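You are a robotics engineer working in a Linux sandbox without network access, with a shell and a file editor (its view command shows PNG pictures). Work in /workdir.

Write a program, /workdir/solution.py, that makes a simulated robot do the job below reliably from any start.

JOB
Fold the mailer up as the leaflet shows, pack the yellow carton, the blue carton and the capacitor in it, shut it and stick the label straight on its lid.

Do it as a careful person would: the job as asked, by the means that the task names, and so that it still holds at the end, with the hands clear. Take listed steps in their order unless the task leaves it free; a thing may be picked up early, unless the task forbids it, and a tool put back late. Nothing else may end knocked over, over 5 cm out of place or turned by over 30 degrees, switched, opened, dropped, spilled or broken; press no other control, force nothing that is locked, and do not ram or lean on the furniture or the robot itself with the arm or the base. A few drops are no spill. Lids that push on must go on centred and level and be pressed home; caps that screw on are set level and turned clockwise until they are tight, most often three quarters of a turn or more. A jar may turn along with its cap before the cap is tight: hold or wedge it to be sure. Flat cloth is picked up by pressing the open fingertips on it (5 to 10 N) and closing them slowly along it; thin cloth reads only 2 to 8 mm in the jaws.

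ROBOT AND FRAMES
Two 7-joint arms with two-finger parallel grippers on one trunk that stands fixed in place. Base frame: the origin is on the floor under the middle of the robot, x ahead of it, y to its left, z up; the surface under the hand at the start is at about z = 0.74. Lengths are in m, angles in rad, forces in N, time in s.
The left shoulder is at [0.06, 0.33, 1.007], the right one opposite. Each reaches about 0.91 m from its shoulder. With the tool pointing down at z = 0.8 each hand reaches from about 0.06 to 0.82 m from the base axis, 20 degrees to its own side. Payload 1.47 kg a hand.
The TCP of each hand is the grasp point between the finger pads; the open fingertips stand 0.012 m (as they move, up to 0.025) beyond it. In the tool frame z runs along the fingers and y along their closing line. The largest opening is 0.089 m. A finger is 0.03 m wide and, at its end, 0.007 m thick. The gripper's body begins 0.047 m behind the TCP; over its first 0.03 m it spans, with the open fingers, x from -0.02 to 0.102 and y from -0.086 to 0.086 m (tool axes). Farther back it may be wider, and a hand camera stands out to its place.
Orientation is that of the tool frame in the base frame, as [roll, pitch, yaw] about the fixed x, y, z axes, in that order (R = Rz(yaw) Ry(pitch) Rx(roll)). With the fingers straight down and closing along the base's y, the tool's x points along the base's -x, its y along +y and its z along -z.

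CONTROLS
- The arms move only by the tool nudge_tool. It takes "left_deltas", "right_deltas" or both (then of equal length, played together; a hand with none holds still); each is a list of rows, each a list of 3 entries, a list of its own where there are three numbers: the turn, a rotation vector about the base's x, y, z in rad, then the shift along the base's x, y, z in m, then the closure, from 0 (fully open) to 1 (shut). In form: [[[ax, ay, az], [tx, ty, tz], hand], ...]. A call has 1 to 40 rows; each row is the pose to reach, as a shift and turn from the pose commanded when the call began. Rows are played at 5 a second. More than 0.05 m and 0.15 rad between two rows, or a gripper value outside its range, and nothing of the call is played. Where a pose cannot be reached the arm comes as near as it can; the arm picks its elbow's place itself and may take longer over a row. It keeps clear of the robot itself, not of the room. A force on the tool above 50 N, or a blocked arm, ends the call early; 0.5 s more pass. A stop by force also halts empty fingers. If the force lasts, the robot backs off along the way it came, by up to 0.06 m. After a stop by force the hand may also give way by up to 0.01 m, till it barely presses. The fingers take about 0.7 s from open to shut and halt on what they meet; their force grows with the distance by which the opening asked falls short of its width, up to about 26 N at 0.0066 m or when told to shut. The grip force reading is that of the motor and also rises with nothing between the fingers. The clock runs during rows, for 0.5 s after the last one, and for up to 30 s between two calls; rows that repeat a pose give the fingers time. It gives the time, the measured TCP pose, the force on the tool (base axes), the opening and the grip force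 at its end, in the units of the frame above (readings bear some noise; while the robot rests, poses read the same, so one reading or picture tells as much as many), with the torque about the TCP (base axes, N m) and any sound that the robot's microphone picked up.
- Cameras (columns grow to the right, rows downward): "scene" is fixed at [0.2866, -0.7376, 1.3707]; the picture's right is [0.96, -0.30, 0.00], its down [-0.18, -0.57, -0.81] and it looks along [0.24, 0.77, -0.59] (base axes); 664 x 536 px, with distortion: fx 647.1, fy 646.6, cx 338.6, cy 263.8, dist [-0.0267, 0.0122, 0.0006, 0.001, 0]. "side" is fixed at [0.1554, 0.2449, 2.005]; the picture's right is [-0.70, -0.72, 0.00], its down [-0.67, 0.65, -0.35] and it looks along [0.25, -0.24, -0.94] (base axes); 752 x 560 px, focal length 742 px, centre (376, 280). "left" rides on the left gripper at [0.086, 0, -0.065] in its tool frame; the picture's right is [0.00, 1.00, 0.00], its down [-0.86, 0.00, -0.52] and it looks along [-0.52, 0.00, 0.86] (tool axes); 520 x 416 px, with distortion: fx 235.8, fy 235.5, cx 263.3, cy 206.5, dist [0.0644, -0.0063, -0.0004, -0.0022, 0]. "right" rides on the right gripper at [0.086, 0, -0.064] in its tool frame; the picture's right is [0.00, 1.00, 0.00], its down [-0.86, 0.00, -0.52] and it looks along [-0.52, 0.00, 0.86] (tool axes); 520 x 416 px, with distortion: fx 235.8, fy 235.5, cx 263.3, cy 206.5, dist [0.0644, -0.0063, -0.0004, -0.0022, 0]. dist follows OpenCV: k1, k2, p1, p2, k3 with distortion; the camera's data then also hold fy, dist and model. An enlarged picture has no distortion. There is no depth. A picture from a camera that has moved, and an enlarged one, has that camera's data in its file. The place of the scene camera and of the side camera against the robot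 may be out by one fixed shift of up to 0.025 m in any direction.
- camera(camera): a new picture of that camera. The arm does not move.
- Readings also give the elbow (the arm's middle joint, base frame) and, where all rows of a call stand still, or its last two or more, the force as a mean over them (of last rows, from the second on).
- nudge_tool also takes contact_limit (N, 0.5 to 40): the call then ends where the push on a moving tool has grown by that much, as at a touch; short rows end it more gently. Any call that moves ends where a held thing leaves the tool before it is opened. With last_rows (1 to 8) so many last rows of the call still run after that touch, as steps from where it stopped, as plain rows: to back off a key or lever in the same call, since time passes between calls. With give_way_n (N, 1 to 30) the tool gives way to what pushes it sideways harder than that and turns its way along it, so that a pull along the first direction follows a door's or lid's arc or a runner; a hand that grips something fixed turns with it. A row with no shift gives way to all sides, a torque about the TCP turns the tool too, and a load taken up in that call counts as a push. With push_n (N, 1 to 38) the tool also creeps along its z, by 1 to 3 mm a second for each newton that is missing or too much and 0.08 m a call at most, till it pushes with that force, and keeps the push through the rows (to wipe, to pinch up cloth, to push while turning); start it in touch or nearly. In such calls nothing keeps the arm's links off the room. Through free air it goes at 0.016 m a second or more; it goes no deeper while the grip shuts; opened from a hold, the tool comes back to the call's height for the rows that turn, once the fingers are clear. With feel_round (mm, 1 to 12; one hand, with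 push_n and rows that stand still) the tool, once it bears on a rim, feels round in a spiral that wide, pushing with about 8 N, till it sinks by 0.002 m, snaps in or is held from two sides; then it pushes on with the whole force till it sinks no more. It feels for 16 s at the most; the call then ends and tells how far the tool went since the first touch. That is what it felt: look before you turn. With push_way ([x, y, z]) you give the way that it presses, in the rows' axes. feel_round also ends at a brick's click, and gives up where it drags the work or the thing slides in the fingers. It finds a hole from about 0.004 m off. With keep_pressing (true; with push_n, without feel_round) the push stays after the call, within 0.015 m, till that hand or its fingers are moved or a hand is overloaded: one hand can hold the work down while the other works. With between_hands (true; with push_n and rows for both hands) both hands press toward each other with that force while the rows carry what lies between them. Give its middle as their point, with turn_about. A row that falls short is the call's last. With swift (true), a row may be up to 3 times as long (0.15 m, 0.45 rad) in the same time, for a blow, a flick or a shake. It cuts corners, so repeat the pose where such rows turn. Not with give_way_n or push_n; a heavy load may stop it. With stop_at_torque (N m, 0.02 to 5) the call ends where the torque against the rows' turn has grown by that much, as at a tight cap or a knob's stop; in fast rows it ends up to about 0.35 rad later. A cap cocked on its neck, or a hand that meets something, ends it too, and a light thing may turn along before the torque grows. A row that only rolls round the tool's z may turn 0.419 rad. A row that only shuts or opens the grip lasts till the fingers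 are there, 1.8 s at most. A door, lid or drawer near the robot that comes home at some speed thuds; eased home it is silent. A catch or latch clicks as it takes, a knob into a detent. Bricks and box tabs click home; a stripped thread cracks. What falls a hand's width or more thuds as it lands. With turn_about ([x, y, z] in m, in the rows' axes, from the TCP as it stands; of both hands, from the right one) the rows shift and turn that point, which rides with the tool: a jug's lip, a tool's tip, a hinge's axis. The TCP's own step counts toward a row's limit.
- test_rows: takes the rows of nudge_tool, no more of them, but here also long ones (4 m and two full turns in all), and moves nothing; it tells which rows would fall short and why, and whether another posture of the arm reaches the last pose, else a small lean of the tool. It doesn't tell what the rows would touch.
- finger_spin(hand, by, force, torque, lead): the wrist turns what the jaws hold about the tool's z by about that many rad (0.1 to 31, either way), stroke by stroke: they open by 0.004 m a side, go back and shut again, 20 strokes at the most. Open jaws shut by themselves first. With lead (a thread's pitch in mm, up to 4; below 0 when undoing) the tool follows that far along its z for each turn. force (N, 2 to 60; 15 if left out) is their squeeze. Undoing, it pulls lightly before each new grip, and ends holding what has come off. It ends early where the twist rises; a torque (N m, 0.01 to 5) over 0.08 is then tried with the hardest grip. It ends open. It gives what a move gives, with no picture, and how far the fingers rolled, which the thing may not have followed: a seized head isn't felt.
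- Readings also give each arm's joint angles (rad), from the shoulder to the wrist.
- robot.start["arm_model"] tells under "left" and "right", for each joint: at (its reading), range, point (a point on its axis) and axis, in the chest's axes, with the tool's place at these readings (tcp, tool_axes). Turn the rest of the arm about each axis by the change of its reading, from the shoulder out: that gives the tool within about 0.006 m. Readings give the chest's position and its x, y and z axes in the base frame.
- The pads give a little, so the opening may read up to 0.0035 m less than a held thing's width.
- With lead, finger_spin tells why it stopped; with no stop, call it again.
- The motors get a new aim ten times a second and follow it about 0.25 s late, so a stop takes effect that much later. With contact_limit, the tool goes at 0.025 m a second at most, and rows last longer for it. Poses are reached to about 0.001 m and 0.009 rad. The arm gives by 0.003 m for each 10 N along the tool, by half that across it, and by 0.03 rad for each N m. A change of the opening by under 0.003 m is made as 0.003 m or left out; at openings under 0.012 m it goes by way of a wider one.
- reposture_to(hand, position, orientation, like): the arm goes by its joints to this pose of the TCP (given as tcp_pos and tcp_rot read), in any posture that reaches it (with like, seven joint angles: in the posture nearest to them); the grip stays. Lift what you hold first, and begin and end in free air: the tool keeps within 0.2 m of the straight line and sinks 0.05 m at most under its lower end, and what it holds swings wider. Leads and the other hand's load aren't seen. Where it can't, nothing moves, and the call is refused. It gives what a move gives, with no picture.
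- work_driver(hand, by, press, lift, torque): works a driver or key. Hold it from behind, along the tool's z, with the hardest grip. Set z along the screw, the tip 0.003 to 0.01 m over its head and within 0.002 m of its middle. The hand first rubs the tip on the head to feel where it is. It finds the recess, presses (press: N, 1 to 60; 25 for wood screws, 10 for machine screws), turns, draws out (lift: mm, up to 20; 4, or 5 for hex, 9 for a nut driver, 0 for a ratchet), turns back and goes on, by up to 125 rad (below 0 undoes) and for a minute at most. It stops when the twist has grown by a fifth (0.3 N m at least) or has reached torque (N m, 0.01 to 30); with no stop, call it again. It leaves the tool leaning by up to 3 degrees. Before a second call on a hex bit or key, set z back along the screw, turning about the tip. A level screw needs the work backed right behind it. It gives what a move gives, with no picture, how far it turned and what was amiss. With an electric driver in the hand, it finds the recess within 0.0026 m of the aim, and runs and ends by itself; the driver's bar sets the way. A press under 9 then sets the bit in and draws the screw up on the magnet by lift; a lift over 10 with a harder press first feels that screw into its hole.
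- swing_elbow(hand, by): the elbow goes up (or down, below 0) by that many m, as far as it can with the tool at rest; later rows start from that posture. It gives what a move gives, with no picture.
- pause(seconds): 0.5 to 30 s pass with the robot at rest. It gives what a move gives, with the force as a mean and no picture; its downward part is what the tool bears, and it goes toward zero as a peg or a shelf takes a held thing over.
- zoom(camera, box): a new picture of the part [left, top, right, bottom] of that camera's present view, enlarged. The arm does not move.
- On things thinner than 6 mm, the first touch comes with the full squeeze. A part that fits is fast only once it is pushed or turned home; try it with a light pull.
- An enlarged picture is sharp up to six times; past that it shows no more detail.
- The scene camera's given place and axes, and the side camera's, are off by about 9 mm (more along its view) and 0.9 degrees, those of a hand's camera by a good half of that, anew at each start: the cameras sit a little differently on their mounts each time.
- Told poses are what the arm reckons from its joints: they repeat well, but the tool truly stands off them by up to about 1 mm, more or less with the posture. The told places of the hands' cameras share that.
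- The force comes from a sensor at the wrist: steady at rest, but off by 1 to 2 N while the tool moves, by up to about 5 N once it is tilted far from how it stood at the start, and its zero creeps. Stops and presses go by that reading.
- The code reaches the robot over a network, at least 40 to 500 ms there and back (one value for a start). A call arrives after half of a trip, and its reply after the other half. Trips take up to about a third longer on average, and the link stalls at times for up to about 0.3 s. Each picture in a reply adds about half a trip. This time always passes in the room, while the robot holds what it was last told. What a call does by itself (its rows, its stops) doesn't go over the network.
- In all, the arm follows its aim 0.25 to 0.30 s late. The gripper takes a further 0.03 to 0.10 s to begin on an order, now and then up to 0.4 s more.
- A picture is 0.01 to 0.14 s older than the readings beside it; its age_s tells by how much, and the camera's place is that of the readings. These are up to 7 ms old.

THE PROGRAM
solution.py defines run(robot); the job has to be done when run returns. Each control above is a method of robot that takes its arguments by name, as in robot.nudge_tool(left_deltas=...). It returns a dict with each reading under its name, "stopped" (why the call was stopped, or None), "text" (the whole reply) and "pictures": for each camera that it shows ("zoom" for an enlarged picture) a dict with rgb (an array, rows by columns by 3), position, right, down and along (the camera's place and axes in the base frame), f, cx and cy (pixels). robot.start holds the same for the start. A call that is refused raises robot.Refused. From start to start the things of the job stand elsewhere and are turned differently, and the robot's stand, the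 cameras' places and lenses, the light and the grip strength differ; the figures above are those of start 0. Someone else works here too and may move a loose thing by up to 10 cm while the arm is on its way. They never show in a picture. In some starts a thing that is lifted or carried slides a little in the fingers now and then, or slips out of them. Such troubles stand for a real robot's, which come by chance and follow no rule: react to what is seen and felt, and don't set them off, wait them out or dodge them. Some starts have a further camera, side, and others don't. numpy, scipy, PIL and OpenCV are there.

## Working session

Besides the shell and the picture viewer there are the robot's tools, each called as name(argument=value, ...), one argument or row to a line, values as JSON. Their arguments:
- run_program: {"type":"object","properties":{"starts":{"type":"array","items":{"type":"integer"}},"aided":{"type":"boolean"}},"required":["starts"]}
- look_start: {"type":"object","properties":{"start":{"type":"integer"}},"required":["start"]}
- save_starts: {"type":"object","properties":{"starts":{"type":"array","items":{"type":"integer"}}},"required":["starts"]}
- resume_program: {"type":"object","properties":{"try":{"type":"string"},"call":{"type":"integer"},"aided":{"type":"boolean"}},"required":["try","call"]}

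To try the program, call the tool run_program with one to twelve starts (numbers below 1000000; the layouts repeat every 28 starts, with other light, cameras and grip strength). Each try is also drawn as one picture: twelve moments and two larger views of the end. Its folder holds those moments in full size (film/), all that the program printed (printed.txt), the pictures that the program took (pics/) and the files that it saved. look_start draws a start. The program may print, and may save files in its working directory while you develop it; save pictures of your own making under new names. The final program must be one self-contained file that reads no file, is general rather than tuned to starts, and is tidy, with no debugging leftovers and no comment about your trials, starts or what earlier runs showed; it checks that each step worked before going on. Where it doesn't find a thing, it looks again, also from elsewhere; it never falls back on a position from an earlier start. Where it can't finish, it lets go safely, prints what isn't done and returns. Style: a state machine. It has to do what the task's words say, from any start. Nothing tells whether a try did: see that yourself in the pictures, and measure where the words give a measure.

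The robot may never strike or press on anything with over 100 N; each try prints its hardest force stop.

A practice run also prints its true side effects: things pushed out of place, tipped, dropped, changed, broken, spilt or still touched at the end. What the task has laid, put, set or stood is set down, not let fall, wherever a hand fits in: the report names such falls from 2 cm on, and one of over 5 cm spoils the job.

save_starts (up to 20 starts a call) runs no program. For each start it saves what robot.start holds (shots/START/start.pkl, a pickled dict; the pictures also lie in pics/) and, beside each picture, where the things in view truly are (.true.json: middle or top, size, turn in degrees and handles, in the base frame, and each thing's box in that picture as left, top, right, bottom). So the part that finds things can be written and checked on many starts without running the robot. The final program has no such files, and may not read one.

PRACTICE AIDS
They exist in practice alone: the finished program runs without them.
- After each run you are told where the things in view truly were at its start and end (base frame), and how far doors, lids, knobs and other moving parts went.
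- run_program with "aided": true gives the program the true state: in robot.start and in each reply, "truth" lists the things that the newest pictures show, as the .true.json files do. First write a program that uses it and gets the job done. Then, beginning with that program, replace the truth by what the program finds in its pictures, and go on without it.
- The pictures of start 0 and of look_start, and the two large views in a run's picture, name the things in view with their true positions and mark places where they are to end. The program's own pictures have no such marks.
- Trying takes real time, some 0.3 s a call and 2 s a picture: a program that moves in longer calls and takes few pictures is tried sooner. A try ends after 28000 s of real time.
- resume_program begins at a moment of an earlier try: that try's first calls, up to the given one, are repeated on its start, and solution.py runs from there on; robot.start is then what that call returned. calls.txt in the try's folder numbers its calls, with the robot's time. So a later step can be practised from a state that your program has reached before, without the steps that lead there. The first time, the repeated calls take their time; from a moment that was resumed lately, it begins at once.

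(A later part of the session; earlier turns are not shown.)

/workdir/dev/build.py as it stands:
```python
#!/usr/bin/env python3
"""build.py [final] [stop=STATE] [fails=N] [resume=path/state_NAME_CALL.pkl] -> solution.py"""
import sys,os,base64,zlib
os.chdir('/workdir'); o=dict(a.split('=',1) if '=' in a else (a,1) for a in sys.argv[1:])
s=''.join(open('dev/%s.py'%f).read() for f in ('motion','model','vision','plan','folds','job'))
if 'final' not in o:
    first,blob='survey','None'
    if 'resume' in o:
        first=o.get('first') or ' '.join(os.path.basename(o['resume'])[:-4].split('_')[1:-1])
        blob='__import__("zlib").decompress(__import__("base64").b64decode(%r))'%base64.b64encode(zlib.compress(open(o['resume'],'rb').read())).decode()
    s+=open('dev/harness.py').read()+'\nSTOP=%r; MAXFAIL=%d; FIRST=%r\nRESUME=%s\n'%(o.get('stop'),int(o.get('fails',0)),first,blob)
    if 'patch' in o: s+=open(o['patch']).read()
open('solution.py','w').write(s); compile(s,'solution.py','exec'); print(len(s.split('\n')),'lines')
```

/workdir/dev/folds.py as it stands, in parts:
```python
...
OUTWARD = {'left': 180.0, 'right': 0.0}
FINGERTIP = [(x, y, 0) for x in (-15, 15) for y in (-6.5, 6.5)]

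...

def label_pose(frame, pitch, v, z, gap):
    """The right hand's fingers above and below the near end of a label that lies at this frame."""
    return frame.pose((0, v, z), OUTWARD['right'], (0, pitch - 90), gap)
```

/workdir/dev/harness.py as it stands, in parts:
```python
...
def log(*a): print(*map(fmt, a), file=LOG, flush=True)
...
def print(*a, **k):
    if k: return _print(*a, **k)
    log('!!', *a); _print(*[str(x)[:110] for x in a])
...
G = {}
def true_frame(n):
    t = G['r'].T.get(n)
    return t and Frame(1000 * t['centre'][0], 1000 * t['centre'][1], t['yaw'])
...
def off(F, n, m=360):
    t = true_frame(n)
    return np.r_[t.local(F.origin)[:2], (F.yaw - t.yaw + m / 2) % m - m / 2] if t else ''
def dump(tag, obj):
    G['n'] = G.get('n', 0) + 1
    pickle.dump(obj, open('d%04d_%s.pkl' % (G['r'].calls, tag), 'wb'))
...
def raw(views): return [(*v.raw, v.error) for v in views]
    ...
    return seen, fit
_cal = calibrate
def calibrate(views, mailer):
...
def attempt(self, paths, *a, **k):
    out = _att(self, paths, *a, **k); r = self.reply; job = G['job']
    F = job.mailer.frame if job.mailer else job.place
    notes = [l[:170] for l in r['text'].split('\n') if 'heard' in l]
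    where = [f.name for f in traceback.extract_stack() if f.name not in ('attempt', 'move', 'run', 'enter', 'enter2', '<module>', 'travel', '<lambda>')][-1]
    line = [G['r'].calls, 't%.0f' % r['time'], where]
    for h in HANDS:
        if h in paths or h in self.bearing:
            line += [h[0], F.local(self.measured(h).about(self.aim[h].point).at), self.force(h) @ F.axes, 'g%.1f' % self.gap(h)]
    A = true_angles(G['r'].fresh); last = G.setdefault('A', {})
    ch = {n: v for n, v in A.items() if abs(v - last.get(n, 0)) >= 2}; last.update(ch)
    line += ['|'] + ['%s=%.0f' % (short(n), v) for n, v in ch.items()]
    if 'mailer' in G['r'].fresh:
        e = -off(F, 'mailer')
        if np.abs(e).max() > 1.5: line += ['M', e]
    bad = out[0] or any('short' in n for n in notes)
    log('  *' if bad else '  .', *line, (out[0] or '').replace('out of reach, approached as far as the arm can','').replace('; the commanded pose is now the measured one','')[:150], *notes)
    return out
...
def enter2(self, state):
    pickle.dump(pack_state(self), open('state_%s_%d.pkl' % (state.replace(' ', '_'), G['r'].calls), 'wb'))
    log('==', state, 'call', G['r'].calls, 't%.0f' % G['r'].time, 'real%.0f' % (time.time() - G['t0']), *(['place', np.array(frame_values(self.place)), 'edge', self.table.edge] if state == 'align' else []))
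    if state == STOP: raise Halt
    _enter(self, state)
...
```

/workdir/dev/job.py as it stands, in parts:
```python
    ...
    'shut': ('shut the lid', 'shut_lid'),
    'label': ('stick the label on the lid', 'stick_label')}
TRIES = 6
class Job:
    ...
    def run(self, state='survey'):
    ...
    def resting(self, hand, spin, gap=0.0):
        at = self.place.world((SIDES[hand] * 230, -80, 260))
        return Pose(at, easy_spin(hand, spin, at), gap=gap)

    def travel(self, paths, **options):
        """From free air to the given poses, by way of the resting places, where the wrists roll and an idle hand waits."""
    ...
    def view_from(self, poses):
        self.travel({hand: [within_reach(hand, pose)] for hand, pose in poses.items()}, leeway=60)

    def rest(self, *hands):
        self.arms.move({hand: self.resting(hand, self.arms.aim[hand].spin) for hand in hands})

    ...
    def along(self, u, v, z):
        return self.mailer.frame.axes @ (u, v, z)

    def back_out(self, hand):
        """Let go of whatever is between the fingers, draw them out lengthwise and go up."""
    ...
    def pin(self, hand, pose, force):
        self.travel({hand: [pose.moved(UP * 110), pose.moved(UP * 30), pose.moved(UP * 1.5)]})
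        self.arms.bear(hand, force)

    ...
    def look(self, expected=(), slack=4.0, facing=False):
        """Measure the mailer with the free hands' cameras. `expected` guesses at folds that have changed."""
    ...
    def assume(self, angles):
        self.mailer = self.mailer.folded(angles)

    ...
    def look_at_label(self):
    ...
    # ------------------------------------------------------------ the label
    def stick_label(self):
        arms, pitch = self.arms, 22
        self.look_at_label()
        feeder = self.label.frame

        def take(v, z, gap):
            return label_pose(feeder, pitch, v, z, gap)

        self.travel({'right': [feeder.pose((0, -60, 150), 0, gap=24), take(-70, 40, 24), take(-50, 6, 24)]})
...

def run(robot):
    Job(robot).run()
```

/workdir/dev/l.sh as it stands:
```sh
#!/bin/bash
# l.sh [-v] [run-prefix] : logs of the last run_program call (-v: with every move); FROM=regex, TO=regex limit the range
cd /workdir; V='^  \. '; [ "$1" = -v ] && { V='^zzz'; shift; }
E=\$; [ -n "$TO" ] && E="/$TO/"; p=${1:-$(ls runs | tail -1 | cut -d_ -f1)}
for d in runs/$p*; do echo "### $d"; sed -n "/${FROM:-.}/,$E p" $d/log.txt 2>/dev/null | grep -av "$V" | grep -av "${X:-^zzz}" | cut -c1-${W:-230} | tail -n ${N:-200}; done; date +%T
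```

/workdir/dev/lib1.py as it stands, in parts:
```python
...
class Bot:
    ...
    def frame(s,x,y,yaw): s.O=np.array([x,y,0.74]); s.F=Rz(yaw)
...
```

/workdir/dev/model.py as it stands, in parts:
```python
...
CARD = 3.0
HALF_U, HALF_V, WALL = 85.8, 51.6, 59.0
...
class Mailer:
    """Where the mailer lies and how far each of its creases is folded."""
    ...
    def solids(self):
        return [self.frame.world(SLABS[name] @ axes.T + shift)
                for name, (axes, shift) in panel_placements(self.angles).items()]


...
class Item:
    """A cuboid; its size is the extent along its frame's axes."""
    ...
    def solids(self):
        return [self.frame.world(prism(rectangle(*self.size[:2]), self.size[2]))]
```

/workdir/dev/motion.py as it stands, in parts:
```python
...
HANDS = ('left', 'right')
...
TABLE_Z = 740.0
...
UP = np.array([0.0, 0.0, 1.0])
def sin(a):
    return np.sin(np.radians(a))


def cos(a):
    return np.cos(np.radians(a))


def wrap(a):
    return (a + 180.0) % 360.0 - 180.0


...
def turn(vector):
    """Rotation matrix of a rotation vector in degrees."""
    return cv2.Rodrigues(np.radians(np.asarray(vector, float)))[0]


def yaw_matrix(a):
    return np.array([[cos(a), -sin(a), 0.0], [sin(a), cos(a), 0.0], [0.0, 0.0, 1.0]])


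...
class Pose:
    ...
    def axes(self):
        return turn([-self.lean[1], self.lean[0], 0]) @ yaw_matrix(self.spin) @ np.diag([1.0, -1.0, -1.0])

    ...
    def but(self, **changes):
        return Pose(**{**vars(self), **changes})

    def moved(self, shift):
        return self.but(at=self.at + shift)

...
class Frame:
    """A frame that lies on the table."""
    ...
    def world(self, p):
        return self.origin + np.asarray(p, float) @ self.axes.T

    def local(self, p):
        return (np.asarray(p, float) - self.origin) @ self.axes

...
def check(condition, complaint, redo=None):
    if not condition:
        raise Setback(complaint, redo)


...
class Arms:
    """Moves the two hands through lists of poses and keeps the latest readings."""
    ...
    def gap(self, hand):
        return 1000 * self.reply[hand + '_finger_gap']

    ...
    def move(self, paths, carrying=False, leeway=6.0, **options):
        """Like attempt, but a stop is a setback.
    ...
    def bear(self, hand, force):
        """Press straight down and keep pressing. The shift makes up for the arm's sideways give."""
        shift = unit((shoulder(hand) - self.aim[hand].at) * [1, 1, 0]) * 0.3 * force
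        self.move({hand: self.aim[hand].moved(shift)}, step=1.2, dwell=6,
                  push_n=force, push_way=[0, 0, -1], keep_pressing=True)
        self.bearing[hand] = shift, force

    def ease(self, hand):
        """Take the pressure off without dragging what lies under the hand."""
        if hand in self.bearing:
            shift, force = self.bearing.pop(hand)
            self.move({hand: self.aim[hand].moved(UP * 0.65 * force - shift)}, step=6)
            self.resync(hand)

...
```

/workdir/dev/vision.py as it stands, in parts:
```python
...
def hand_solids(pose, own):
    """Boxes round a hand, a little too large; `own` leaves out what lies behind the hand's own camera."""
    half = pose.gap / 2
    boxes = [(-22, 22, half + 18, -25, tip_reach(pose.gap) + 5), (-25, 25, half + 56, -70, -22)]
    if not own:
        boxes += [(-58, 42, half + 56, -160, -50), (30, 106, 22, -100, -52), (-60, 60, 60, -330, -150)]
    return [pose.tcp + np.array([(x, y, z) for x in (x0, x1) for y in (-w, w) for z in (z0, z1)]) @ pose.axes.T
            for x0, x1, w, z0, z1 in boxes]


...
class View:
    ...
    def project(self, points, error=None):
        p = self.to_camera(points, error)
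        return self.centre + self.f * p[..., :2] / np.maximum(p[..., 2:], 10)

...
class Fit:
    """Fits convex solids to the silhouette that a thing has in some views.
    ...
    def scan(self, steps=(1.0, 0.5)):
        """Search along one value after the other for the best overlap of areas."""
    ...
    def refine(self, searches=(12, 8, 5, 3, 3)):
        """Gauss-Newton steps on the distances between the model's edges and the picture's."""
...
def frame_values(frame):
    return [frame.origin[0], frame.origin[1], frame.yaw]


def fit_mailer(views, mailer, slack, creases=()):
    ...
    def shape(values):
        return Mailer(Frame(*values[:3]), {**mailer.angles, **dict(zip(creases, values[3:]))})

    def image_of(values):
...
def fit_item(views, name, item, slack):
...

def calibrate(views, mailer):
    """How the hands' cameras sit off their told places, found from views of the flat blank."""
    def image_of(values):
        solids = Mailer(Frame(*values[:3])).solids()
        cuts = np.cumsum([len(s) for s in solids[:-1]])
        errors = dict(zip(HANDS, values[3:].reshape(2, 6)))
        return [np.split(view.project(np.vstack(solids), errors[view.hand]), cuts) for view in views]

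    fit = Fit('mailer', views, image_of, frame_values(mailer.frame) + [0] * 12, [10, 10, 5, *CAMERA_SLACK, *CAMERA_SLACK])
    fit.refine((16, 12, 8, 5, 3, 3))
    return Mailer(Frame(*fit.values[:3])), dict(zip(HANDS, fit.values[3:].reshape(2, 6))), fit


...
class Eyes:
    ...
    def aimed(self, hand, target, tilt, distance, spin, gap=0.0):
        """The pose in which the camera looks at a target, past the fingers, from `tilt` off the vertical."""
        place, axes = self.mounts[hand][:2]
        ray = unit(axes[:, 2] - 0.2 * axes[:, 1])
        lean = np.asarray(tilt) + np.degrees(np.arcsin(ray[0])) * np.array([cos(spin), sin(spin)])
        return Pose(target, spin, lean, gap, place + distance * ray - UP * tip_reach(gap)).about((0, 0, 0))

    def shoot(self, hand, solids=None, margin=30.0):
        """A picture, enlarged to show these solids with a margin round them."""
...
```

View /workdir/v/a.png

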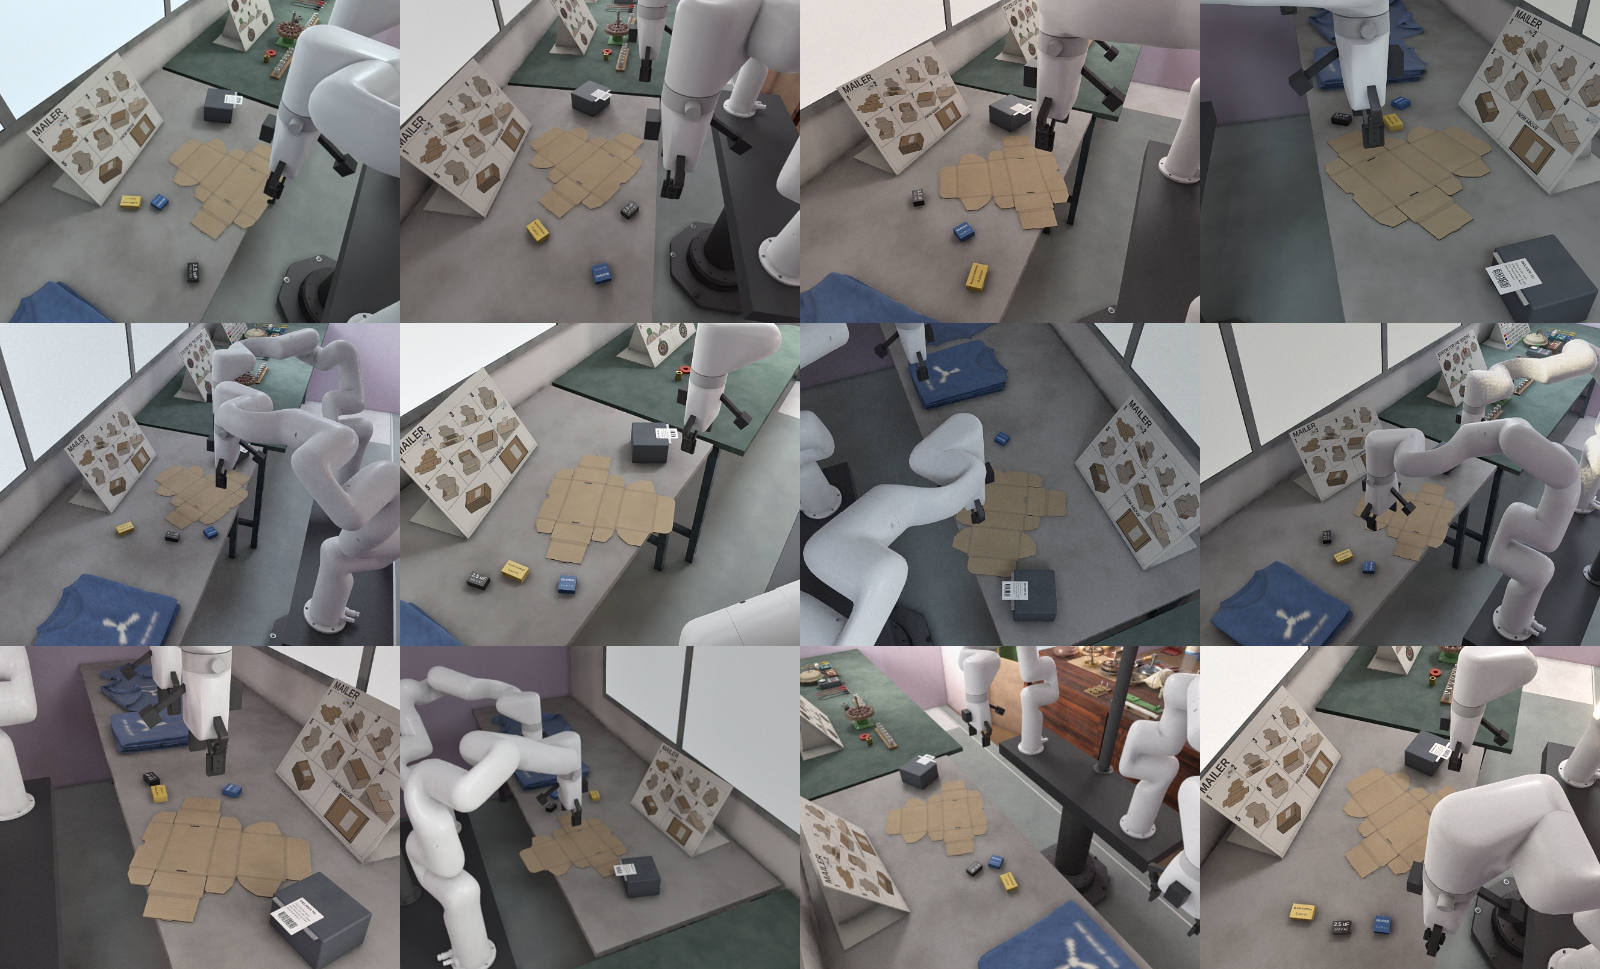

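```bash
cd /workdir; python3 - <<'E'
import re
s=open('dev/job.py').read()
a=s.index("    def stick_label(self):"); b=s.index("def run(robot):")
s=s[:a]+'''    def peel_label(self):
        """Pinch the end that overhangs the feeder, as flat as the arm's reach allows, and lift it off."""
        arms = self.arms
        self.look_at_label()
        feeder = self.label.frame
        self.travel({'right': [self.resting('right', feeder.yaw + 180, 30)]})
        for pitch in (LABEL_PITCH, 33, 45, 53, 60):
            tip = label_pose(feeder, pitch, PINCH, 0, 30)
            way_in = [label_pose(feeder, 70, -60, 130, 30), tip.moved(-45 * tip.axes[:, 2]), tip]
            peel = [label_pose(feeder, pitch, PINCH + v, z, 0) for v, z in ((1, 10), (3, 25), (0, 60))]
            if arms.can_reach('right', way_in + peel):
                break
        arms.move({'right': way_in[:-1]})
        arms.move({'right': tip}, step=15)
        arms.move({'right': [tip.moved(UP).but(gap=12), tip.moved(3 * UP).but(gap=0)]}, dwell=3)
        check(arms.gap('right') < 2, 'the fingers have caught something other than the label')
        arms.move({'right': peel}, carrying=True, step=4)
        arms.move({'right': label_pose(feeder, pitch, PINCH, 110, 0)}, carrying=True, step=20)

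    def label_place(self):
        return Frame(*self.mailer.frame.world((LABEL_U, 0, 0))[:2], self.mailer.frame.yaw, TABLE_Z + WALL + CARD)

    def look_at_lid(self):
        """Measure the label on the lid. Gives how far it lies off its place: across, along and in its turn."""
        place = self.label_place()
        self.view_from({'left': self.eyes.aimed('left', place.origin, self.along(-14, 0, 0)[:2], 250, OUTWARD['left'] + place.yaw)})
        label = Item(place, self.label.size)
        label, fit = fit_item([self.eyes.shoot('left', label.solids(), 70)], 'label', label, 6)
        check(fit.support > 0.5, 'the label is not to be seen on the lid', redo='peel')
        return np.r_[place.local(label.frame.origin)[:2], wrap(label.frame.yaw - place.yaw)]

    def stick_label(self):
        """Lay the label on the lid, see that it lies straight, and hold it down while the pinching hand lets go."""
        arms, aim = self.arms, self.label_place()

        def lay(v, z, gap=0):
            return label_pose(aim, LABEL_PITCH, PINCH + v, z, gap)

        for _ in range(3):
            arms.move({'right': lay(0, 85)}, carrying=True, step=24)
            arms.move({'right': [lay(0, 60), lay(0, 9)]}, carrying=True, step=6)
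            u, v, askew = self.look_at_lid()
            if np.hypot(u, v) < 3 and abs(askew) < 2:
                break
            arms.move({'right': lay(0, 60)}, carrying=True, step=6)
            aim = Frame(*aim.world((-u, -v, 0))[:2], aim.yaw - askew, aim.origin[2])
        self.pin('left', self.label_place().pose((0, 20, 1), OUTWARD['left']), 8)
        arms.move({'right': lay(0, 13, 10)}, dwell=3)
        arms.move({'right': lay(-28, 14, 10)}, step=3)
        arms.move({'right': [lay(-48, 28, 10), lay(-70, 110, 10)]}, step=15)
        self.rest('right')

    def smooth_label(self):
        arms, place = self.arms, self.label_place()
        for u, v in ((0, 0), (0, -25)):
            pose = place.pose((u, v, 1), OUTWARD['left'])
            if 'left' in arms.bearing:
                arms.ease('left')
                arms.move({'left': [arms.aim['left'].moved(UP * 15), pose.moved(UP * 15), pose]})
                arms.bear('left', 8)
            else:
                self.pin('left', pose, 8)
        self.back_out('left')
        u, v, askew = self.look_at_lid()
        self.rest('left')


'''+s[b:]
s=s.replace("""    'label': ('stick the label on the lid', 'stick_label')}""","""    'peel': ('take the label off its feeder', 'peel_label'),
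    'stick': ('stick the label straight on the lid', 'stick_label'),
    'smooth': ('press the label down', 'smooth_label')}""")
open('dev/job.py','w').write(s)
s=open('dev/folds.py').read()
s=s.replace("""    return frame.pose((0, v, z), OUTWARD['right'], (0, pitch - 90), gap)""","""    return frame.pose((0, v, z), 180, (0, pitch - 90), gap)""")
s=s.replace("FINGERTIP = ","# The label's place on the lid, where along it the fingertips pinch it, and how steeply they point when they lay it.\nLABEL_U, PINCH, LABEL_PITCH = 20.0, -22.0, 22.0\nFINGERTIP = ")
open('dev/folds.py','w').write(s)
s=open('dev/vision.py').read()
s=s.replace("""        return Mailer(Frame(*values[:3]), {**mailer.angles, **dict(zip(creases, values[3:]))})
""","""        angles = {**mailer.angles, **dict(zip(creases, values[3:]))}
        return Mailer(Frame(*values[:3]), {**angles, 'lid': min(angles['lid'], 91.0)})
""")
open('dev/vision.py','w').write(s)
s=open('dev/harness.py').read()
s=s.replace("""    bad = out[0] or""","""    if 'label' in G['r'].fresh and 'label' in where:
        t = G['r'].fresh['label']; line += ['LAB', F.local(1000 * np.array(t['centre'])), 'yaw%.0f' % (t['yaw'] - F.yaw), 'tilt', t.get('tilt')]
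    bad = out[0] or""")
s=s.replace("""*(['place', np""","""'J', *[np.round(np.degrees(self.arms.reply[h + '_joint angles'])) for h in HANDS], *(['place', np""")
open('dev/harness.py','w').write(s)
E
cat > /tmp/p.py <<'E'
_u=unpack_state
def unpack_state(S,r):
    j=_u(S,r); j.assume({'lid':90,'tuck':88}); return j
_cr=Arms.can_reach
def can_reach(self,hand,poses):
    G['k']=G.get('k',0)+1; ok=_cr(self,hand,poses); log('reach',G['k'],ok); return ok and G['k']>=3
Arms.can_reach=can_reach
E
dev/build.py resume=runs/060_start0/state_label_289.pkl first=peel patch=/tmp/p.py
```

```text
1908 lines
```

resume_program(
  try="runs/060_start0",
  call=289,
  aided=true,
)

```text
start 0: the program ran to its end; ended at 842 s after 39 calls; force stops 0; side effects: none; picture: runs/063_start0/film.png
truly, at the start (base frame, m): mailer middle [0.451, -0.114, 0.741], turned -101.0 degrees; yellow carton middle [0.436, 0.207, 0.749], turned 130.0 degrees; mailer inside top [0.455, -0.114, 0.743], turned -101.0 degrees; blue carton middle [0.682, 0.219, 0.748], turned -104.0 degrees; capacitor middle [0.576, 0.058, 0.749], turned -76.0 degrees; label middle [0.56, -0.348, 0.816], turned -121.0 degrees; mailer left inner wall middle [0.485, 0.063, 0.741], turned to -0.0 degrees (shut 90.0, open 0.0); mailer left wall top middle [0.479, 0.032, 0.741], turned to -0.0 degrees (shut 90.0, open 0.0); mailer left front ear middle [0.393, 0.005, 0.741], turned to -0.0 degrees (shut 90.0, open 0.0); mailer left outer wall middle [0.473, 0.0, 0.741], turned to -0.0 degrees (shut 90.0, open 0.0); mailer right outer wall middle [0.429, -0.227, 0.741], turned to -0.0 degrees (shut 90.0, open 0.0); mailer right wall top middle [0.423, -0.259, 0.741], turned to -0.0 degrees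 (shut 90.0, open 0.0); mailer right front ear middle [0.353, -0.201, 0.741], turned to -0.0 degrees (shut 90.0, open 0.0); mailer right inner wall middle [0.416, -0.291, 0.741], turned to -0.0 degrees (shut 90.0, open 0.0); mailer right back ear middle [0.509, -0.232, 0.741], turned to 0.0 degrees (shut 90.0, open 0.0); mailer left back ear middle [0.549, -0.026, 0.741], turned to 0.0 degrees (shut 90.0, open 0.0)
truly, at the end (base frame, m): label middle [0.476, -0.043, 0.801], turned -92.0 degrees; mailer right wall top middle [0.455, -0.105, 0.801], turned to 88.2 degrees (shut 90.0, open 0.0); mailer left wall top middle [0.467, 0.06, 0.8], turned to 92.1 degrees (shut 90.0, open 0.0); mailer right front ear middle [0.425, -0.102, 0.77], turned to 89.4 degrees (shut 90.0, open 0.0); mailer right outer wall middle [0.454, -0.108, 0.771], turned to 89.5 degrees (shut 90.0, open 0.0); mailer left outer wall middle [0.467, 0.064, 0.771], turned to 89.5 degrees (shut 90.0, open 0.0); mailer right lid wing middle [0.457, -0.094, 0.777], turned to 95.8 degrees (shut 90.0, open 0.0); mailer right inner wall middle [0.455, -0.101, 0.772], turned to 91.1 degrees (shut 90.0, open 0.0); mailer left lid wing middle [0.467, 0.05, 0.777], turned to 95.2 degrees (shut 90.0, open 0.0); mailer left inner wall middle [0.467, 0.057, 0.772], turned to 87.2 degrees (shut 90.0, open 0.0); mailer lid middle [0.461, -0.022, 0.798], turned to 91.5 degrees (shut 90.0, open 0.0); mailer front wall middle [0.409, -0.018, 0.771], turned to 89.3 degrees (shut 90.0, open 0.0); mailer tuck flap middle [0.412, -0.018, 0.77], turned to 88.1 degrees (shut 90.0, open 0.0); mailer back wall middle [0.512, -0.026, 0.771], turned to 91.2 degrees (shut 90.0, open 0.0); label feeder middle [0.602, -0.374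, 0.777], turned -121.0 degrees; folded blue t-shirt middle [0.57, 0.533, 0.769], turned -89.0 degrees
truly, parts that move: mailer left inner wall turns from 90 (shut) to 0 (open) degrees: -0 at the start, -0 to 87.2 on the way, 87.2 at the end; mailer left wall top turns from 90 (shut) to 0 (open) degrees: -0 at the start, -0 to 92.2 on the way, 92.1 at the end; mailer left front ear turns from 90 (shut) to 0 (open) degrees: -0 at the start, -0 to 89.4 on the way, 89.4 at the end; mailer left outer wall turns from 90 (shut) to 0 (open) degrees: -0 at the start, -0 to 89.5 on the way, 89.5 at the end; mailer right outer wall turns from 90 (shut) to 0 (open) degrees: -0 at the start, -0 to 89.5 on the way, 89.5 at the end; mailer right wall top turns from 90 (shut) to 0 (open) degrees: -0 at the start, -0 to 88.2 on the way, 88.2 at the end; mailer right front ear turns from 90 (shut) to 0 (open) degrees: -0 at the start, -0 to 89.4 on the way, 89.4 at the end; mailer right inner wall turns from 90 (shut) to 0 (open) degrees: -0 at the start, -0 to 91.1 on the way, 91.1 at the end
The mailer is folded, packed, shut and labelled.
```

```bash
cd /workdir; dev/l.sh -v
```

```text
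### runs/063_start0
== peel call 289 t759 real0 J [89,-33,-52,133,-22,49,135] [-125,31,153,140,-6,47,126]
  . 290 t763 view_from l [-232.2,-80.1,260.3] [-0.1,-0,0.3] g0.0 r [287.4,78.8,184.5] [0.1,-0.5,0.1] g88.8 | Rtop=88 Rout=90 Rin=91 Rw=96 Ltop=92 Rfe=89 Lfe=89 Lout=90 Lw=95 Lin=87 lid=91 B=91 F=89 tuck=88 
  item 291 labe sup 1.00 err [1,-0.4,-0.4]
  . 292 t767 peel_label r [228.3,-75.2,259.9] [0.8,-0.5,0] g29.6 | LAB [316.4,123.9,76] yaw-26 tilt 0 
reach 1 True
reach 2 True
reach 3 True
  . 296 t770 peel_label r [293.7,76,106.9] [0.5,-0.3,0.4] g29.6 | LAB [316.4,123.9,76] yaw-26 tilt 0 
  . 297 t772 peel_label r [307.7,104.7,75.5] [0.6,-0.1,0.4] g29.6 | LAB [316.4,123.9,76] yaw-26 tilt 0 
  . 298 t773 peel_label r [308.2,106.6,82.5] [1.9,-0.5,8] g0.4 | LAB [316.4,123.9,76] yaw-26 tilt 0 
  . 299 t777 peel_label r [307.4,104.7,135.2] [0.4,-0.6,0.3] g0.4 | LAB [313,116.6,118] yaw-27 tilt 62 
  . 300 t779 peel_label r [307.9,103.7,185.7] [0.5,-0.8,0.2] g0.4 | LAB [313.1,115.6,168] yaw-26 tilt 62 
== stick call 300 t779 real31 J [79,-37,-46,129,-27,80,130] [-100,36,115,145,-92,58,14]
  . 301 t783 stick_label r [20.2,-21.2,146.8] [0.4,-0.4,0.6] g0.4 | LAB [19.6,-3.9,135] yaw1 tilt 47 
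  . 302 t787 stick_label r [20.9,-20.6,70.7] [0.6,-0.7,0.3] g0.4 | LAB [20.3,0.2,64] yaw1 tilt 14 
  . 303 t790 view_from l [37,-0.6,207.7] [-0.6,-0,0.3] g0.0 | 
  item 304 labe sup 0.70 err [-0.1,-18.2,-1.6]
  . 305 t792 stick_label r [20.9,-21.3,121.8] [0.5,-0.7,0.4] g0.4 | LAB [19.6,-3.9,110] yaw1 tilt 47 
  . 306 t794 stick_label r [20.6,-3.1,147.2] [0.7,-0.8,0.3] g0.4 | LAB [19.2,14.1,135] yaw2 tilt 46 
  . 307 t798 stick_label r [20.6,-2.9,71] [0.4,-0.6,0.9] g0.4 | LAB [19.9,17.2,65] yaw2 tilt 12 
  . 308 t802 view_from l [37.5,-0.5,206.9] [-0.3,-0.2,0.2] g0.0 | 
  item 309 labe sup 0.71 err [0.3,-17.6,-1.6]
  . 310 t807 pin l [19.8,19.8,64.6] [-0.3,0.1,0.7] g0.0 | 
  . 311 t810 bear l [20,19.7,63.8] [0.5,0.1,7.8] g0.0 | 
  . 312 t811 stick_label l [18.8,18.5,60.8] [-0.7,-1.2,6.4] g0.0 r [20.8,-3,74.6] [0.4,-0.2,-0.1] g10.0 | LAB [19,16.1,61] yaw3 tilt 3 
  . 313 t814 stick_label l [19,18.6,60.8] [-0.7,-0.9,8] g0.0 r [20.7,-31.2,75.7] [0.5,0,0.2] g10.0 | LAB [19,16.1,61] yaw3 tilt 3 
  . 314 t817 stick_label l [19,18.6,60.8] [-0.8,-0.5,8.3] g0.0 r [22.5,-72.9,172.2] [0.1,-0.7,0.3] g10.0 | LAB [19,16.1,61] yaw3 tilt 3 
  . 315 t819 rest l [19,18.6,60.8] [-0.8,-0.8,8.1] g0.0 r [228.4,-75.1,260] [0.1,-0.3,-0.2] g0.0 | 
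== smooth call 315 t819 real144 J [86,39,-52,104,37,55,104] [-83,66,131,132,-45,100,-25]
  . 316 t820 ease l [20.4,19.8,62.5] [-0.2,-0.4,0.2] g0.0 | 
  . 317 t822 smooth_label l [19.7,-0.2,63.3] [-0,0.1,0.2] g0.0 | LAB [19,16.1,61] yaw3 tilt 3 
  . 318 t824 bear l [18.7,-0.8,60] [-1.4,-1.3,7.9] g0.0 | 
  . 319 t826 ease l [19.8,0.2,60.2] [-0.6,-0.5,0.8] g0.0 | 
  . 320 t827 smooth_label l [19.7,-25.9,63.1] [-0.4,-0.2,0.4] g0.0 | LAB [19,16.1,61] yaw3 tilt 3 
  . 321 t829 bear l [18.7,-26.7,57.9] [-1.9,-2.7,8] g0.0 | 
  . 322 t830 ease l [19.3,-24.8,59.7] [-0.1,-0.1,0.3] g0.0 | 
  . 323 t832 back_out l [19.4,-25.4,104.8] [0.1,-0.1,0.1] g0.0 | 
  . 324 t833 rise l [19.3,-24.9,240.7] [-0.2,-0.1,0.6] g0.0 | 
  . 325 t836 rest l [-231.6,-80.8,260.1] [-0.1,-0.3,0.4] g0.0 | 
  . 326 t839 view_from l [37.3,-0.9,206.9] [-0.5,0.2,0.3] g0.0 | 
  item 327 labe sup 1.00 err [0.2,-0.4,-0.4]
  . 328 t842 rest l [-231.7,-80.7,259.5] [-0.4,-0,0.4] g0.0 | 
!! The mailer is folded, packed, shut and labelled.
== end call 328 t842 real208
15:21:54
```

```bash
cd /workdir; python3 dev/show.py runs/063_start0/d0304_item.pkl t; cp v/show.png v/a.png; python3 dev/show.py runs/063_start0/d0327_item.pkl t;  python3 -c "
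import cv2,numpy as np
a,b=cv2.imread('v/a.png'),cv2.imread('v/show.png'); cv2.imwrite('v/a.png',np.vstack([a,b]))"
```

```text
[441.9 -41.6 -95.6] 0.6986301369863014 {'name': 'label', 'centre': [0.46, -0.043, 0.804], 'size': [0.05, 0.068, 0.0], 'yaw': -94.0, 'tilt': 14, 'foot_top_z': [0.796, 0.813]}
[475.6 -43.2 -92.4] 1.0 {'name': 'label', 'centre': [0.476, -0.043, 0.801], 'size': [0.05, 0.068, 0.0], 'yaw': -92.0, 'tilt': 3, 'foot_top_z': [0.799, 0.803]}
```

View /workdir/v/a.png

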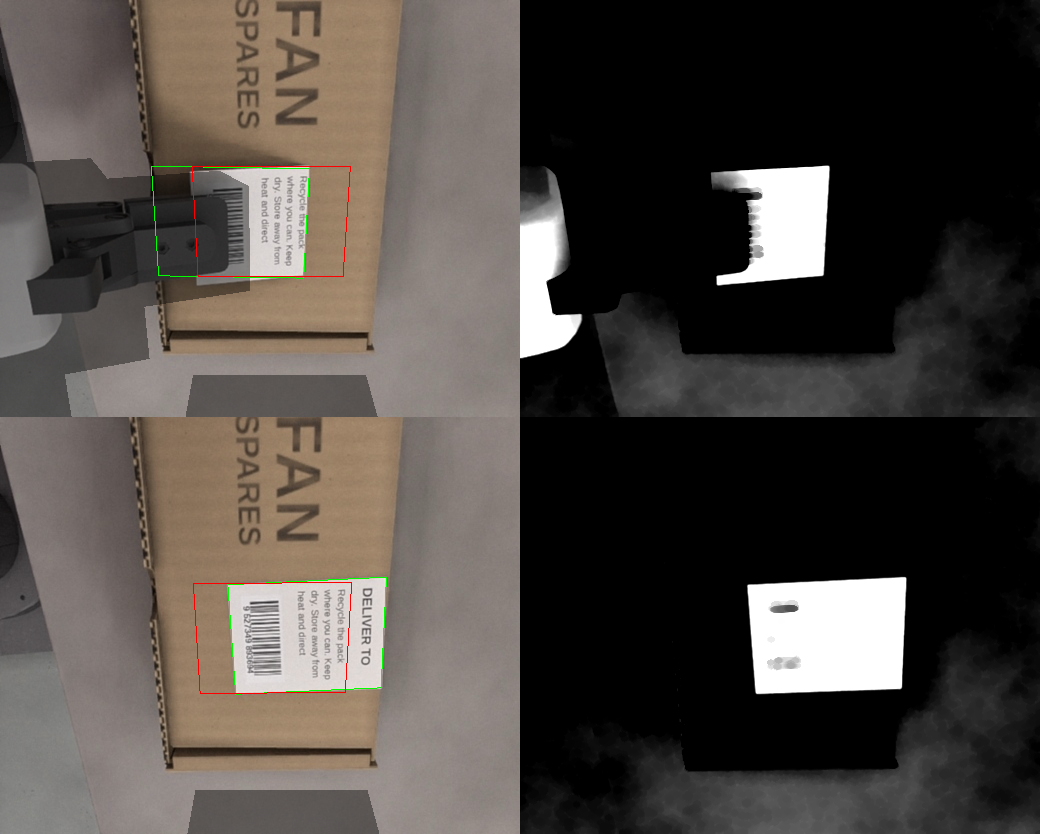

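```bash
cd /workdir; python3 - <<'E'
s=open('dev/job.py').read()
a=s.index("    def look_at_lid(self):"); b=s.index("def run(robot):")
s=s[:a]+'''    def look_at_lid(self, raised):
        """How far the label lies off its place on the lid: across, along and in its turn."""
        place = self.label_place()
        self.view_from({'left': self.eyes.aimed('left', place.origin, (0, 0), 250, OUTWARD['left'] + place.yaw)})
        fit = fit_laid_label(self.eyes.shoot('left', Item(place, self.label.size).solids(), 70), place, raised)
        check(fit.support > 0.5, 'the label is not to be seen on the lid', redo='peel')
        return fit.values[:3]

    def stick_label(self):
        """Lay the label on the lid, see that it lies straight, and hold it down while the pinching hand lets go."""
        arms, aim = self.arms, self.label_place()

        def lay(v, z, gap=0):
            return label_pose(aim, LABEL_PITCH, PINCH + v, z, gap)

        for last in (False, False, True):
            arms.move({'right': lay(0, 85)}, carrying=True, step=24)
            arms.move({'right': [lay(0, 60), lay(0, 9)]}, carrying=True, step=6)
            u, v, askew = self.look_at_lid(raised=10)
            if last or np.hypot(u, v) < 3.5 and abs(askew) < 2.5:
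                break
            arms.move({'right': lay(0, 60)}, carrying=True, step=6)
            aim = Frame(*aim.world((-u, -v, 0))[:2], aim.yaw - askew, aim.origin[2])
        self.pin('left', self.label_place().pose((0, 20, 1), OUTWARD['left']), 8)
        arms.move({'right': lay(0, 13, 10)}, dwell=3)
        arms.move({'right': lay(-28, 14, 10)}, step=3)
        arms.move({'right': [lay(-48, 28, 10), lay(-70, 110, 10)]}, step=15)
        self.rest('right')
        arms.ease('left')
        arms.move({'left': arms.aim['left'].moved(UP * 15)})

    def smooth_label(self):
        """Dab the label down, from the end that sticks already to the other."""
        place = self.label_place()
        dabs = [place.pose((u, v, z), OUTWARD['left']) for v in (27, 13, 0, -13, -27) for u in (-10, 10) for z in (7, 0, -6, -6, -6, 7)]
        if self.arms.aim['left'].at[2] > TABLE_Z + 200:
            self.travel({'left': [dabs[0].moved(UP * 100)]})
        self.arms.move({'left': dabs})
        self.back_out('left')
        check(self.look({'lid': 90})['lid'] > 85, 'the lid has come open')
        u, v, askew = self.look_at_lid(raised=0)
        self.rest(*HANDS)
        if np.hypot(u, v) > 10 or abs(askew) > 6:
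            print(f'The label sticks {np.hypot(u, v):.0f} mm and {abs(askew):.0f} degrees off its place.')


'''+s[b:]
open('dev/job.py','w').write(s)
s=open('dev/vision.py').read()
s=s.replace('''def calibrate(views''','''def fit_laid_label(view, place, raised):
    """Fits a label on the lid whose near end is raised by that much. Its far end counts for no more than itself.

    The values are its shift across and along its place, its turn, and where its far end is seen.
    """
    def image_of(values):
        u, v, askew, far = values
        corners = np.array([(s * 25.0, *end) for s in (-1, 1) for end in ((v - 34, raised), (far, 0))])
        return [[view.project(place.world(corners @ yaw_matrix(askew).T + (u, 0, 0)))]]

    return Fit('label', [view], image_of, [0, 0, 0, 34 - 1.8 * raised], [6, 6, 6, 8]).scan((1.0, 0.5, 0.25)).refine()


def calibrate(views''')
s=s.replace("""    half = pose.gap / 2
    boxes = [(-22, 22, half""","""    half, finger = pose.gap / 2, 22 if own else 18
    boxes = [(-finger, finger, half""")
open('dev/vision.py','w').write(s)
s=open('dev/harness.py').read()
s=s.replace("_cal = calibrate","""_fl = fit_laid_label
def fit_laid_label(view, place, raised):
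    fit = _fl(view, place, raised); t = true_frame('label')
    dump('laid', dict(views=raw([view]), frame=frame_values(place) + [place.origin[2]], raised=raised, T=G['r'].T))
    log('  laid', G['r'].calls, 'sup', fit.support, fit.values, 'true', np.r_[place.local(t.origin)[:2], wrap(t.yaw - place.yaw)] if t else '')
    return fit
_cal = calibrate""")
open('dev/harness.py','w').write(s)
E
sed -i "s/G\['k'\]>=3/G['k']>=5/" /tmp/p.py; cat >> /tmp/p.py <<'E'
_ll=Job.look_at_label
def look_at_label(self):
    _ll(self); f=self.label.frame; self.label=Item(Frame(*f.world((5,-4,0))[:2],f.yaw+5,f.origin[2]),self.label.size)
Job.look_at_label=look_at_label
E
dev/build.py resume=runs/060_start0/state_label_289.pkl first=peel patch=/tmp/p.py
```

```text
1932 lines
```

resume_program(
  try="runs/060_start0",
  call=289,
  aided=true,
)

```text
start 0: the program ran to its end; ended at 790 s after 17 calls; force stops 0; side effects: none; picture: runs/064_start0/film.png
truly, at the start (base frame, m): mailer middle [0.451, -0.114, 0.741], turned -101.0 degrees; yellow carton middle [0.436, 0.207, 0.749], turned 130.0 degrees; mailer inside top [0.455, -0.114, 0.743], turned -101.0 degrees; blue carton middle [0.682, 0.219, 0.748], turned -104.0 degrees; capacitor middle [0.576, 0.058, 0.749], turned -76.0 degrees; label middle [0.56, -0.348, 0.816], turned -121.0 degrees; mailer left inner wall middle [0.485, 0.063, 0.741], turned to -0.0 degrees (shut 90.0, open 0.0); mailer left wall top middle [0.479, 0.032, 0.741], turned to -0.0 degrees (shut 90.0, open 0.0); mailer left front ear middle [0.393, 0.005, 0.741], turned to -0.0 degrees (shut 90.0, open 0.0); mailer left outer wall middle [0.473, 0.0, 0.741], turned to -0.0 degrees (shut 90.0, open 0.0); mailer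 right outer wall middle [0.429, -0.227, 0.741], turned to -0.0 degrees (shut 90.0, open 0.0); mailer right wall top middle [0.423, -0.259, 0.741], turned to -0.0 degrees (shut 90.0, open 0.0); mailer right front ear middle [0.353, -0.201, 0.741], turned to -0.0 degrees (shut 90.0, open 0.0); mailer right inner wall middle [0.416, -0.291, 0.741], turned to -0.0 degrees (shut 90.0, open 0.0); mailer right back ear middle [0.509, -0.232, 0.741], turned to 0.0 degrees (shut 90.0, open 0.0); mailer left back ear middle [0.549, -0.026, 0.741], turned to 0.0 degrees (shut 90.0, open 0.0)
truly, at the end (base frame, m): mailer middle [0.461, -0.022, 0.741], turned -94.0 degrees; label middle [0.56, -0.348, 0.816], turned -121.0 degrees; mailer lid middle [0.461, -0.022, 0.798], turned to 91.4 degrees (shut 90.0, open 0.0); mailer front wall middle [0.409, -0.018, 0.771], turned to 89.2 degrees (shut 90.0, open 0.0); mailer tuck flap middle [0.412, -0.018, 0.77], turned to 88.1 degrees (shut 90.0, open 0.0); mailer right wall top middle [0.454, -0.104, 0.801], turned to 88.2 degrees (shut 90.0, open 0.0); mailer right lid wing middle [0.456, -0.094, 0.777], turned to 95.8 degrees (shut 90.0, open 0.0); mailer right front ear middle [0.425, -0.102, 0.77], turned to 89.4 degrees (shut 90.0, open 0.0); mailer right inner wall middle [0.455, -0.101, 0.772], turned to 91.1 degrees (shut 90.0, open 0.0); mailer right outer wall middle [0.454, -0.108, 0.771], turned to 89.5 degrees (shut 90.0, open 0.0); mailer back wall middle [0.511, -0.026, 0.771], turned to 91.2 degrees (shut 90.0, open 0.0); mailer left lid wing middle [0.467, 0.05, 0.777], turned to 95.2 degrees (shut 90.0, open 0.0); mailer left wall top middle [0.467, 0.061, 0.8], turned to 92.2 degrees (shut 90.0, open 0.0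); mailer left front ear middle [0.438, 0.063, 0.77], turned to 89.4 degrees (shut 90.0, open 0.0); mailer left inner wall middle [0.467, 0.057, 0.772], turned to 87.1 degrees (shut 90.0, open 0.0); mailer left outer wall middle [0.467, 0.064, 0.771], turned to 89.5 degrees (shut 90.0, open 0.0)
truly, parts that move: mailer left inner wall turns from 90 (shut) to 0 (open) degrees: -0 at the start, -0 to 87.1 on the way, 87.1 at the end; mailer left wall top turns from 90 (shut) to 0 (open) degrees: -0 at the start, -0 to 92.2 on the way, 92.2 at the end; mailer left front ear turns from 90 (shut) to 0 (open) degrees: -0 at the start, -0 to 89.4 on the way, 89.4 at the end; mailer left outer wall turns from 90 (shut) to 0 (open) degrees: -0 at the start, -0 to 89.5 on the way, 89.5 at the end; mailer right outer wall turns from 90 (shut) to 0 (open) degrees: -0 at the start, -0 to 89.5 on the way, 89.5 at the end; mailer right wall top turns from 90 (shut) to 0 (open) degrees: -0 at the start, -0 to 88.2 on the way, 88.2 at the end; mailer right front ear turns from 90 (shut) to 0 (open) degrees: -0 at the start, -0 to 89.4 on the way, 89.4 at the end; mailer right inner wall turns from 90 (shut) to 0 (open) degrees: -0 at the start, -0 to 91.1 on the way, 91.1 at the end
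stick: the label is not to be seen on the lid
```

```bash
cd /workdir; X='reach\|rest' dev/l.sh -v
```

```text
### runs/064_start0
== peel call 289 t759 real0 J [89,-33,-52,133,-22,49,135] [-125,31,153,140,-6,47,126]
  . 290 t763 view_from l [-232,-80,260.5] [-0.1,0.1,0.3] g0.0 r [287.5,79.4,184.8] [0.3,-0.6,0.2] g88.8 | Rtop=88 Rout=90 Rin=91 Rw=96 Ltop=92 Rfe=89 Lfe=89 Lout=90 Lw=95 Lin=87 lid=91 B=91 F=89 tuck=88 
  item 291 labe sup 1.00 err [1.1,-0.4,-0.4]
  . 292 t767 peel_label r [228.1,-74.6,259.7] [0.7,-0.6,0.1] g29.6 | LAB [316.4,123.9,76] yaw-26 tilt 0 
  . 298 t770 peel_label r [303.8,76.3,114.2] [0.2,-0.6,0.2] g29.6 | LAB [316.4,123.9,76] yaw-26 tilt 0 
  . 299 t772 peel_label r [312.4,98.1,75.8] [0.8,-0.3,0.2] g29.6 | LAB [316.4,123.9,76] yaw-26 tilt 0 
  . 300 t773 peel_label r [312.2,97.5,78.4] [0.6,-0.7,-0.2] g0.0 | LAB [316.4,123.9,76] yaw-26 tilt 0 
  . 301 t777 peel_label r [312,97.5,135] [0.5,-0.3,-0.2] g0.0 | LAB [316.4,123.9,76] yaw-26 tilt 0 
  . 302 t779 peel_label r [312.5,97.9,185.4] [0.5,-0.7,-0.1] g0.0 | LAB [316.4,123.9,76] yaw-26 tilt 0 
== stick call 302 t779 real16 J [79,-37,-46,129,-27,80,130] [-97,47,112,139,-78,63,-8]
  . 303 t783 stick_label r [19.8,-21.1,147] [0.3,-0.6,0.9] g0.0 | LAB [316.4,123.9,76] yaw-26 tilt 0 
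  . 304 t786 stick_label r [20.4,-20.6,70.6] [0.5,-0.5,0.3] g0.0 | LAB [316.4,123.9,76] yaw-26 tilt 0 
  . 305 t790 view_from l [71.5,-1,198.2] [-0.6,-0.1,0.6] g0.0 | 
  laid 306 sup 0.00 [0,0,0,16] true [296.4,123.9,-26.5]
!! stick: the label is not to be seen on the lid
== end call 306 t790 real26
15:24:27
```

```bash
cd /workdir; python3 - <<'E'
s=open('dev/job.py').read()
a=s.index("    def peel_label(self):"); b=s.index("    def label_place(self):")
s=s[:a]+'''    def peel_label(self):
        """Raise the end that overhangs the feeder with the lower finger, pinch it and lift the label off.

        The hand lies as flat as the arm's reach allows.
        """
        arms = self.arms
        self.look_at_label()
        feeder = self.label.frame
        self.travel({'right': [self.resting('right', feeder.yaw + 180, 30)]})
        for pitch in (LABEL_PITCH, 33, 45, 53, 60):
            depth = max(11.5 * sin(pitch) / cos(pitch), 10)
            gap = max((depth + 9) / cos(pitch), 30)
            under = label_pose(feeder, pitch, -30, -depth, gap)
            way_in = [label_pose(feeder, 70, -70, 120, gap), under.moved(-55 * under.axes[:, 2])]
            peel = [label_pose(feeder, pitch, PINCH + v, z, 0) for v, z in ((1, 10), (3, 25), (0, 60), (0, 110))]
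            if arms.can_reach('right', way_in + [under] + peel):
                break
        arms.move({'right': way_in})
        arms.move({'right': under}, step=15)
        arms.move({'right': [label_pose(feeder, pitch, PINCH, 2, g) for g in (gap, 12, 0)]}, step=3, dwell=3)
        check(0.12 < arms.gap('right') < 2, 'the label is not between the fingers')
        arms.move({'right': peel[:-1]}, carrying=True, step=4)
        arms.move({'right': peel[-1]}, carrying=True, step=20)

'''+s[b:]
s=s.replace("arms.move({'right': lay(0, 13, 10)}, dwell=3)","arms.move({'right': lay(-2, 8.5, 10)}, dwell=3)").replace("lay(-28, 14, 10)","lay(-30, 9.5, 10)").replace("[lay(-48, 28, 10), lay(-70, 110, 10)]","[lay(-50, 24, 10), lay(-70, 105, 10)]")
open('dev/job.py','w').write(s)
s=open('dev/folds.py').read()
a=s.index("def label_pose")
s=s[:a]+'''def label_pose(frame, pitch, v, z, gap):
    """The right hand's fingers one above the other, pointing along a label at this frame; v and z are the lower tip's."""
    return frame.pose((0, v + sin(pitch) * gap / 2, z + cos(pitch) * gap / 2), 180, (0, pitch - 90), gap)
'''
open('dev/folds.py','w').write(s)
E
dev/build.py resume=runs/060_start0/state_label_289.pkl first=peel patch=/tmp/p.py
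```

```text
1937 lines
```

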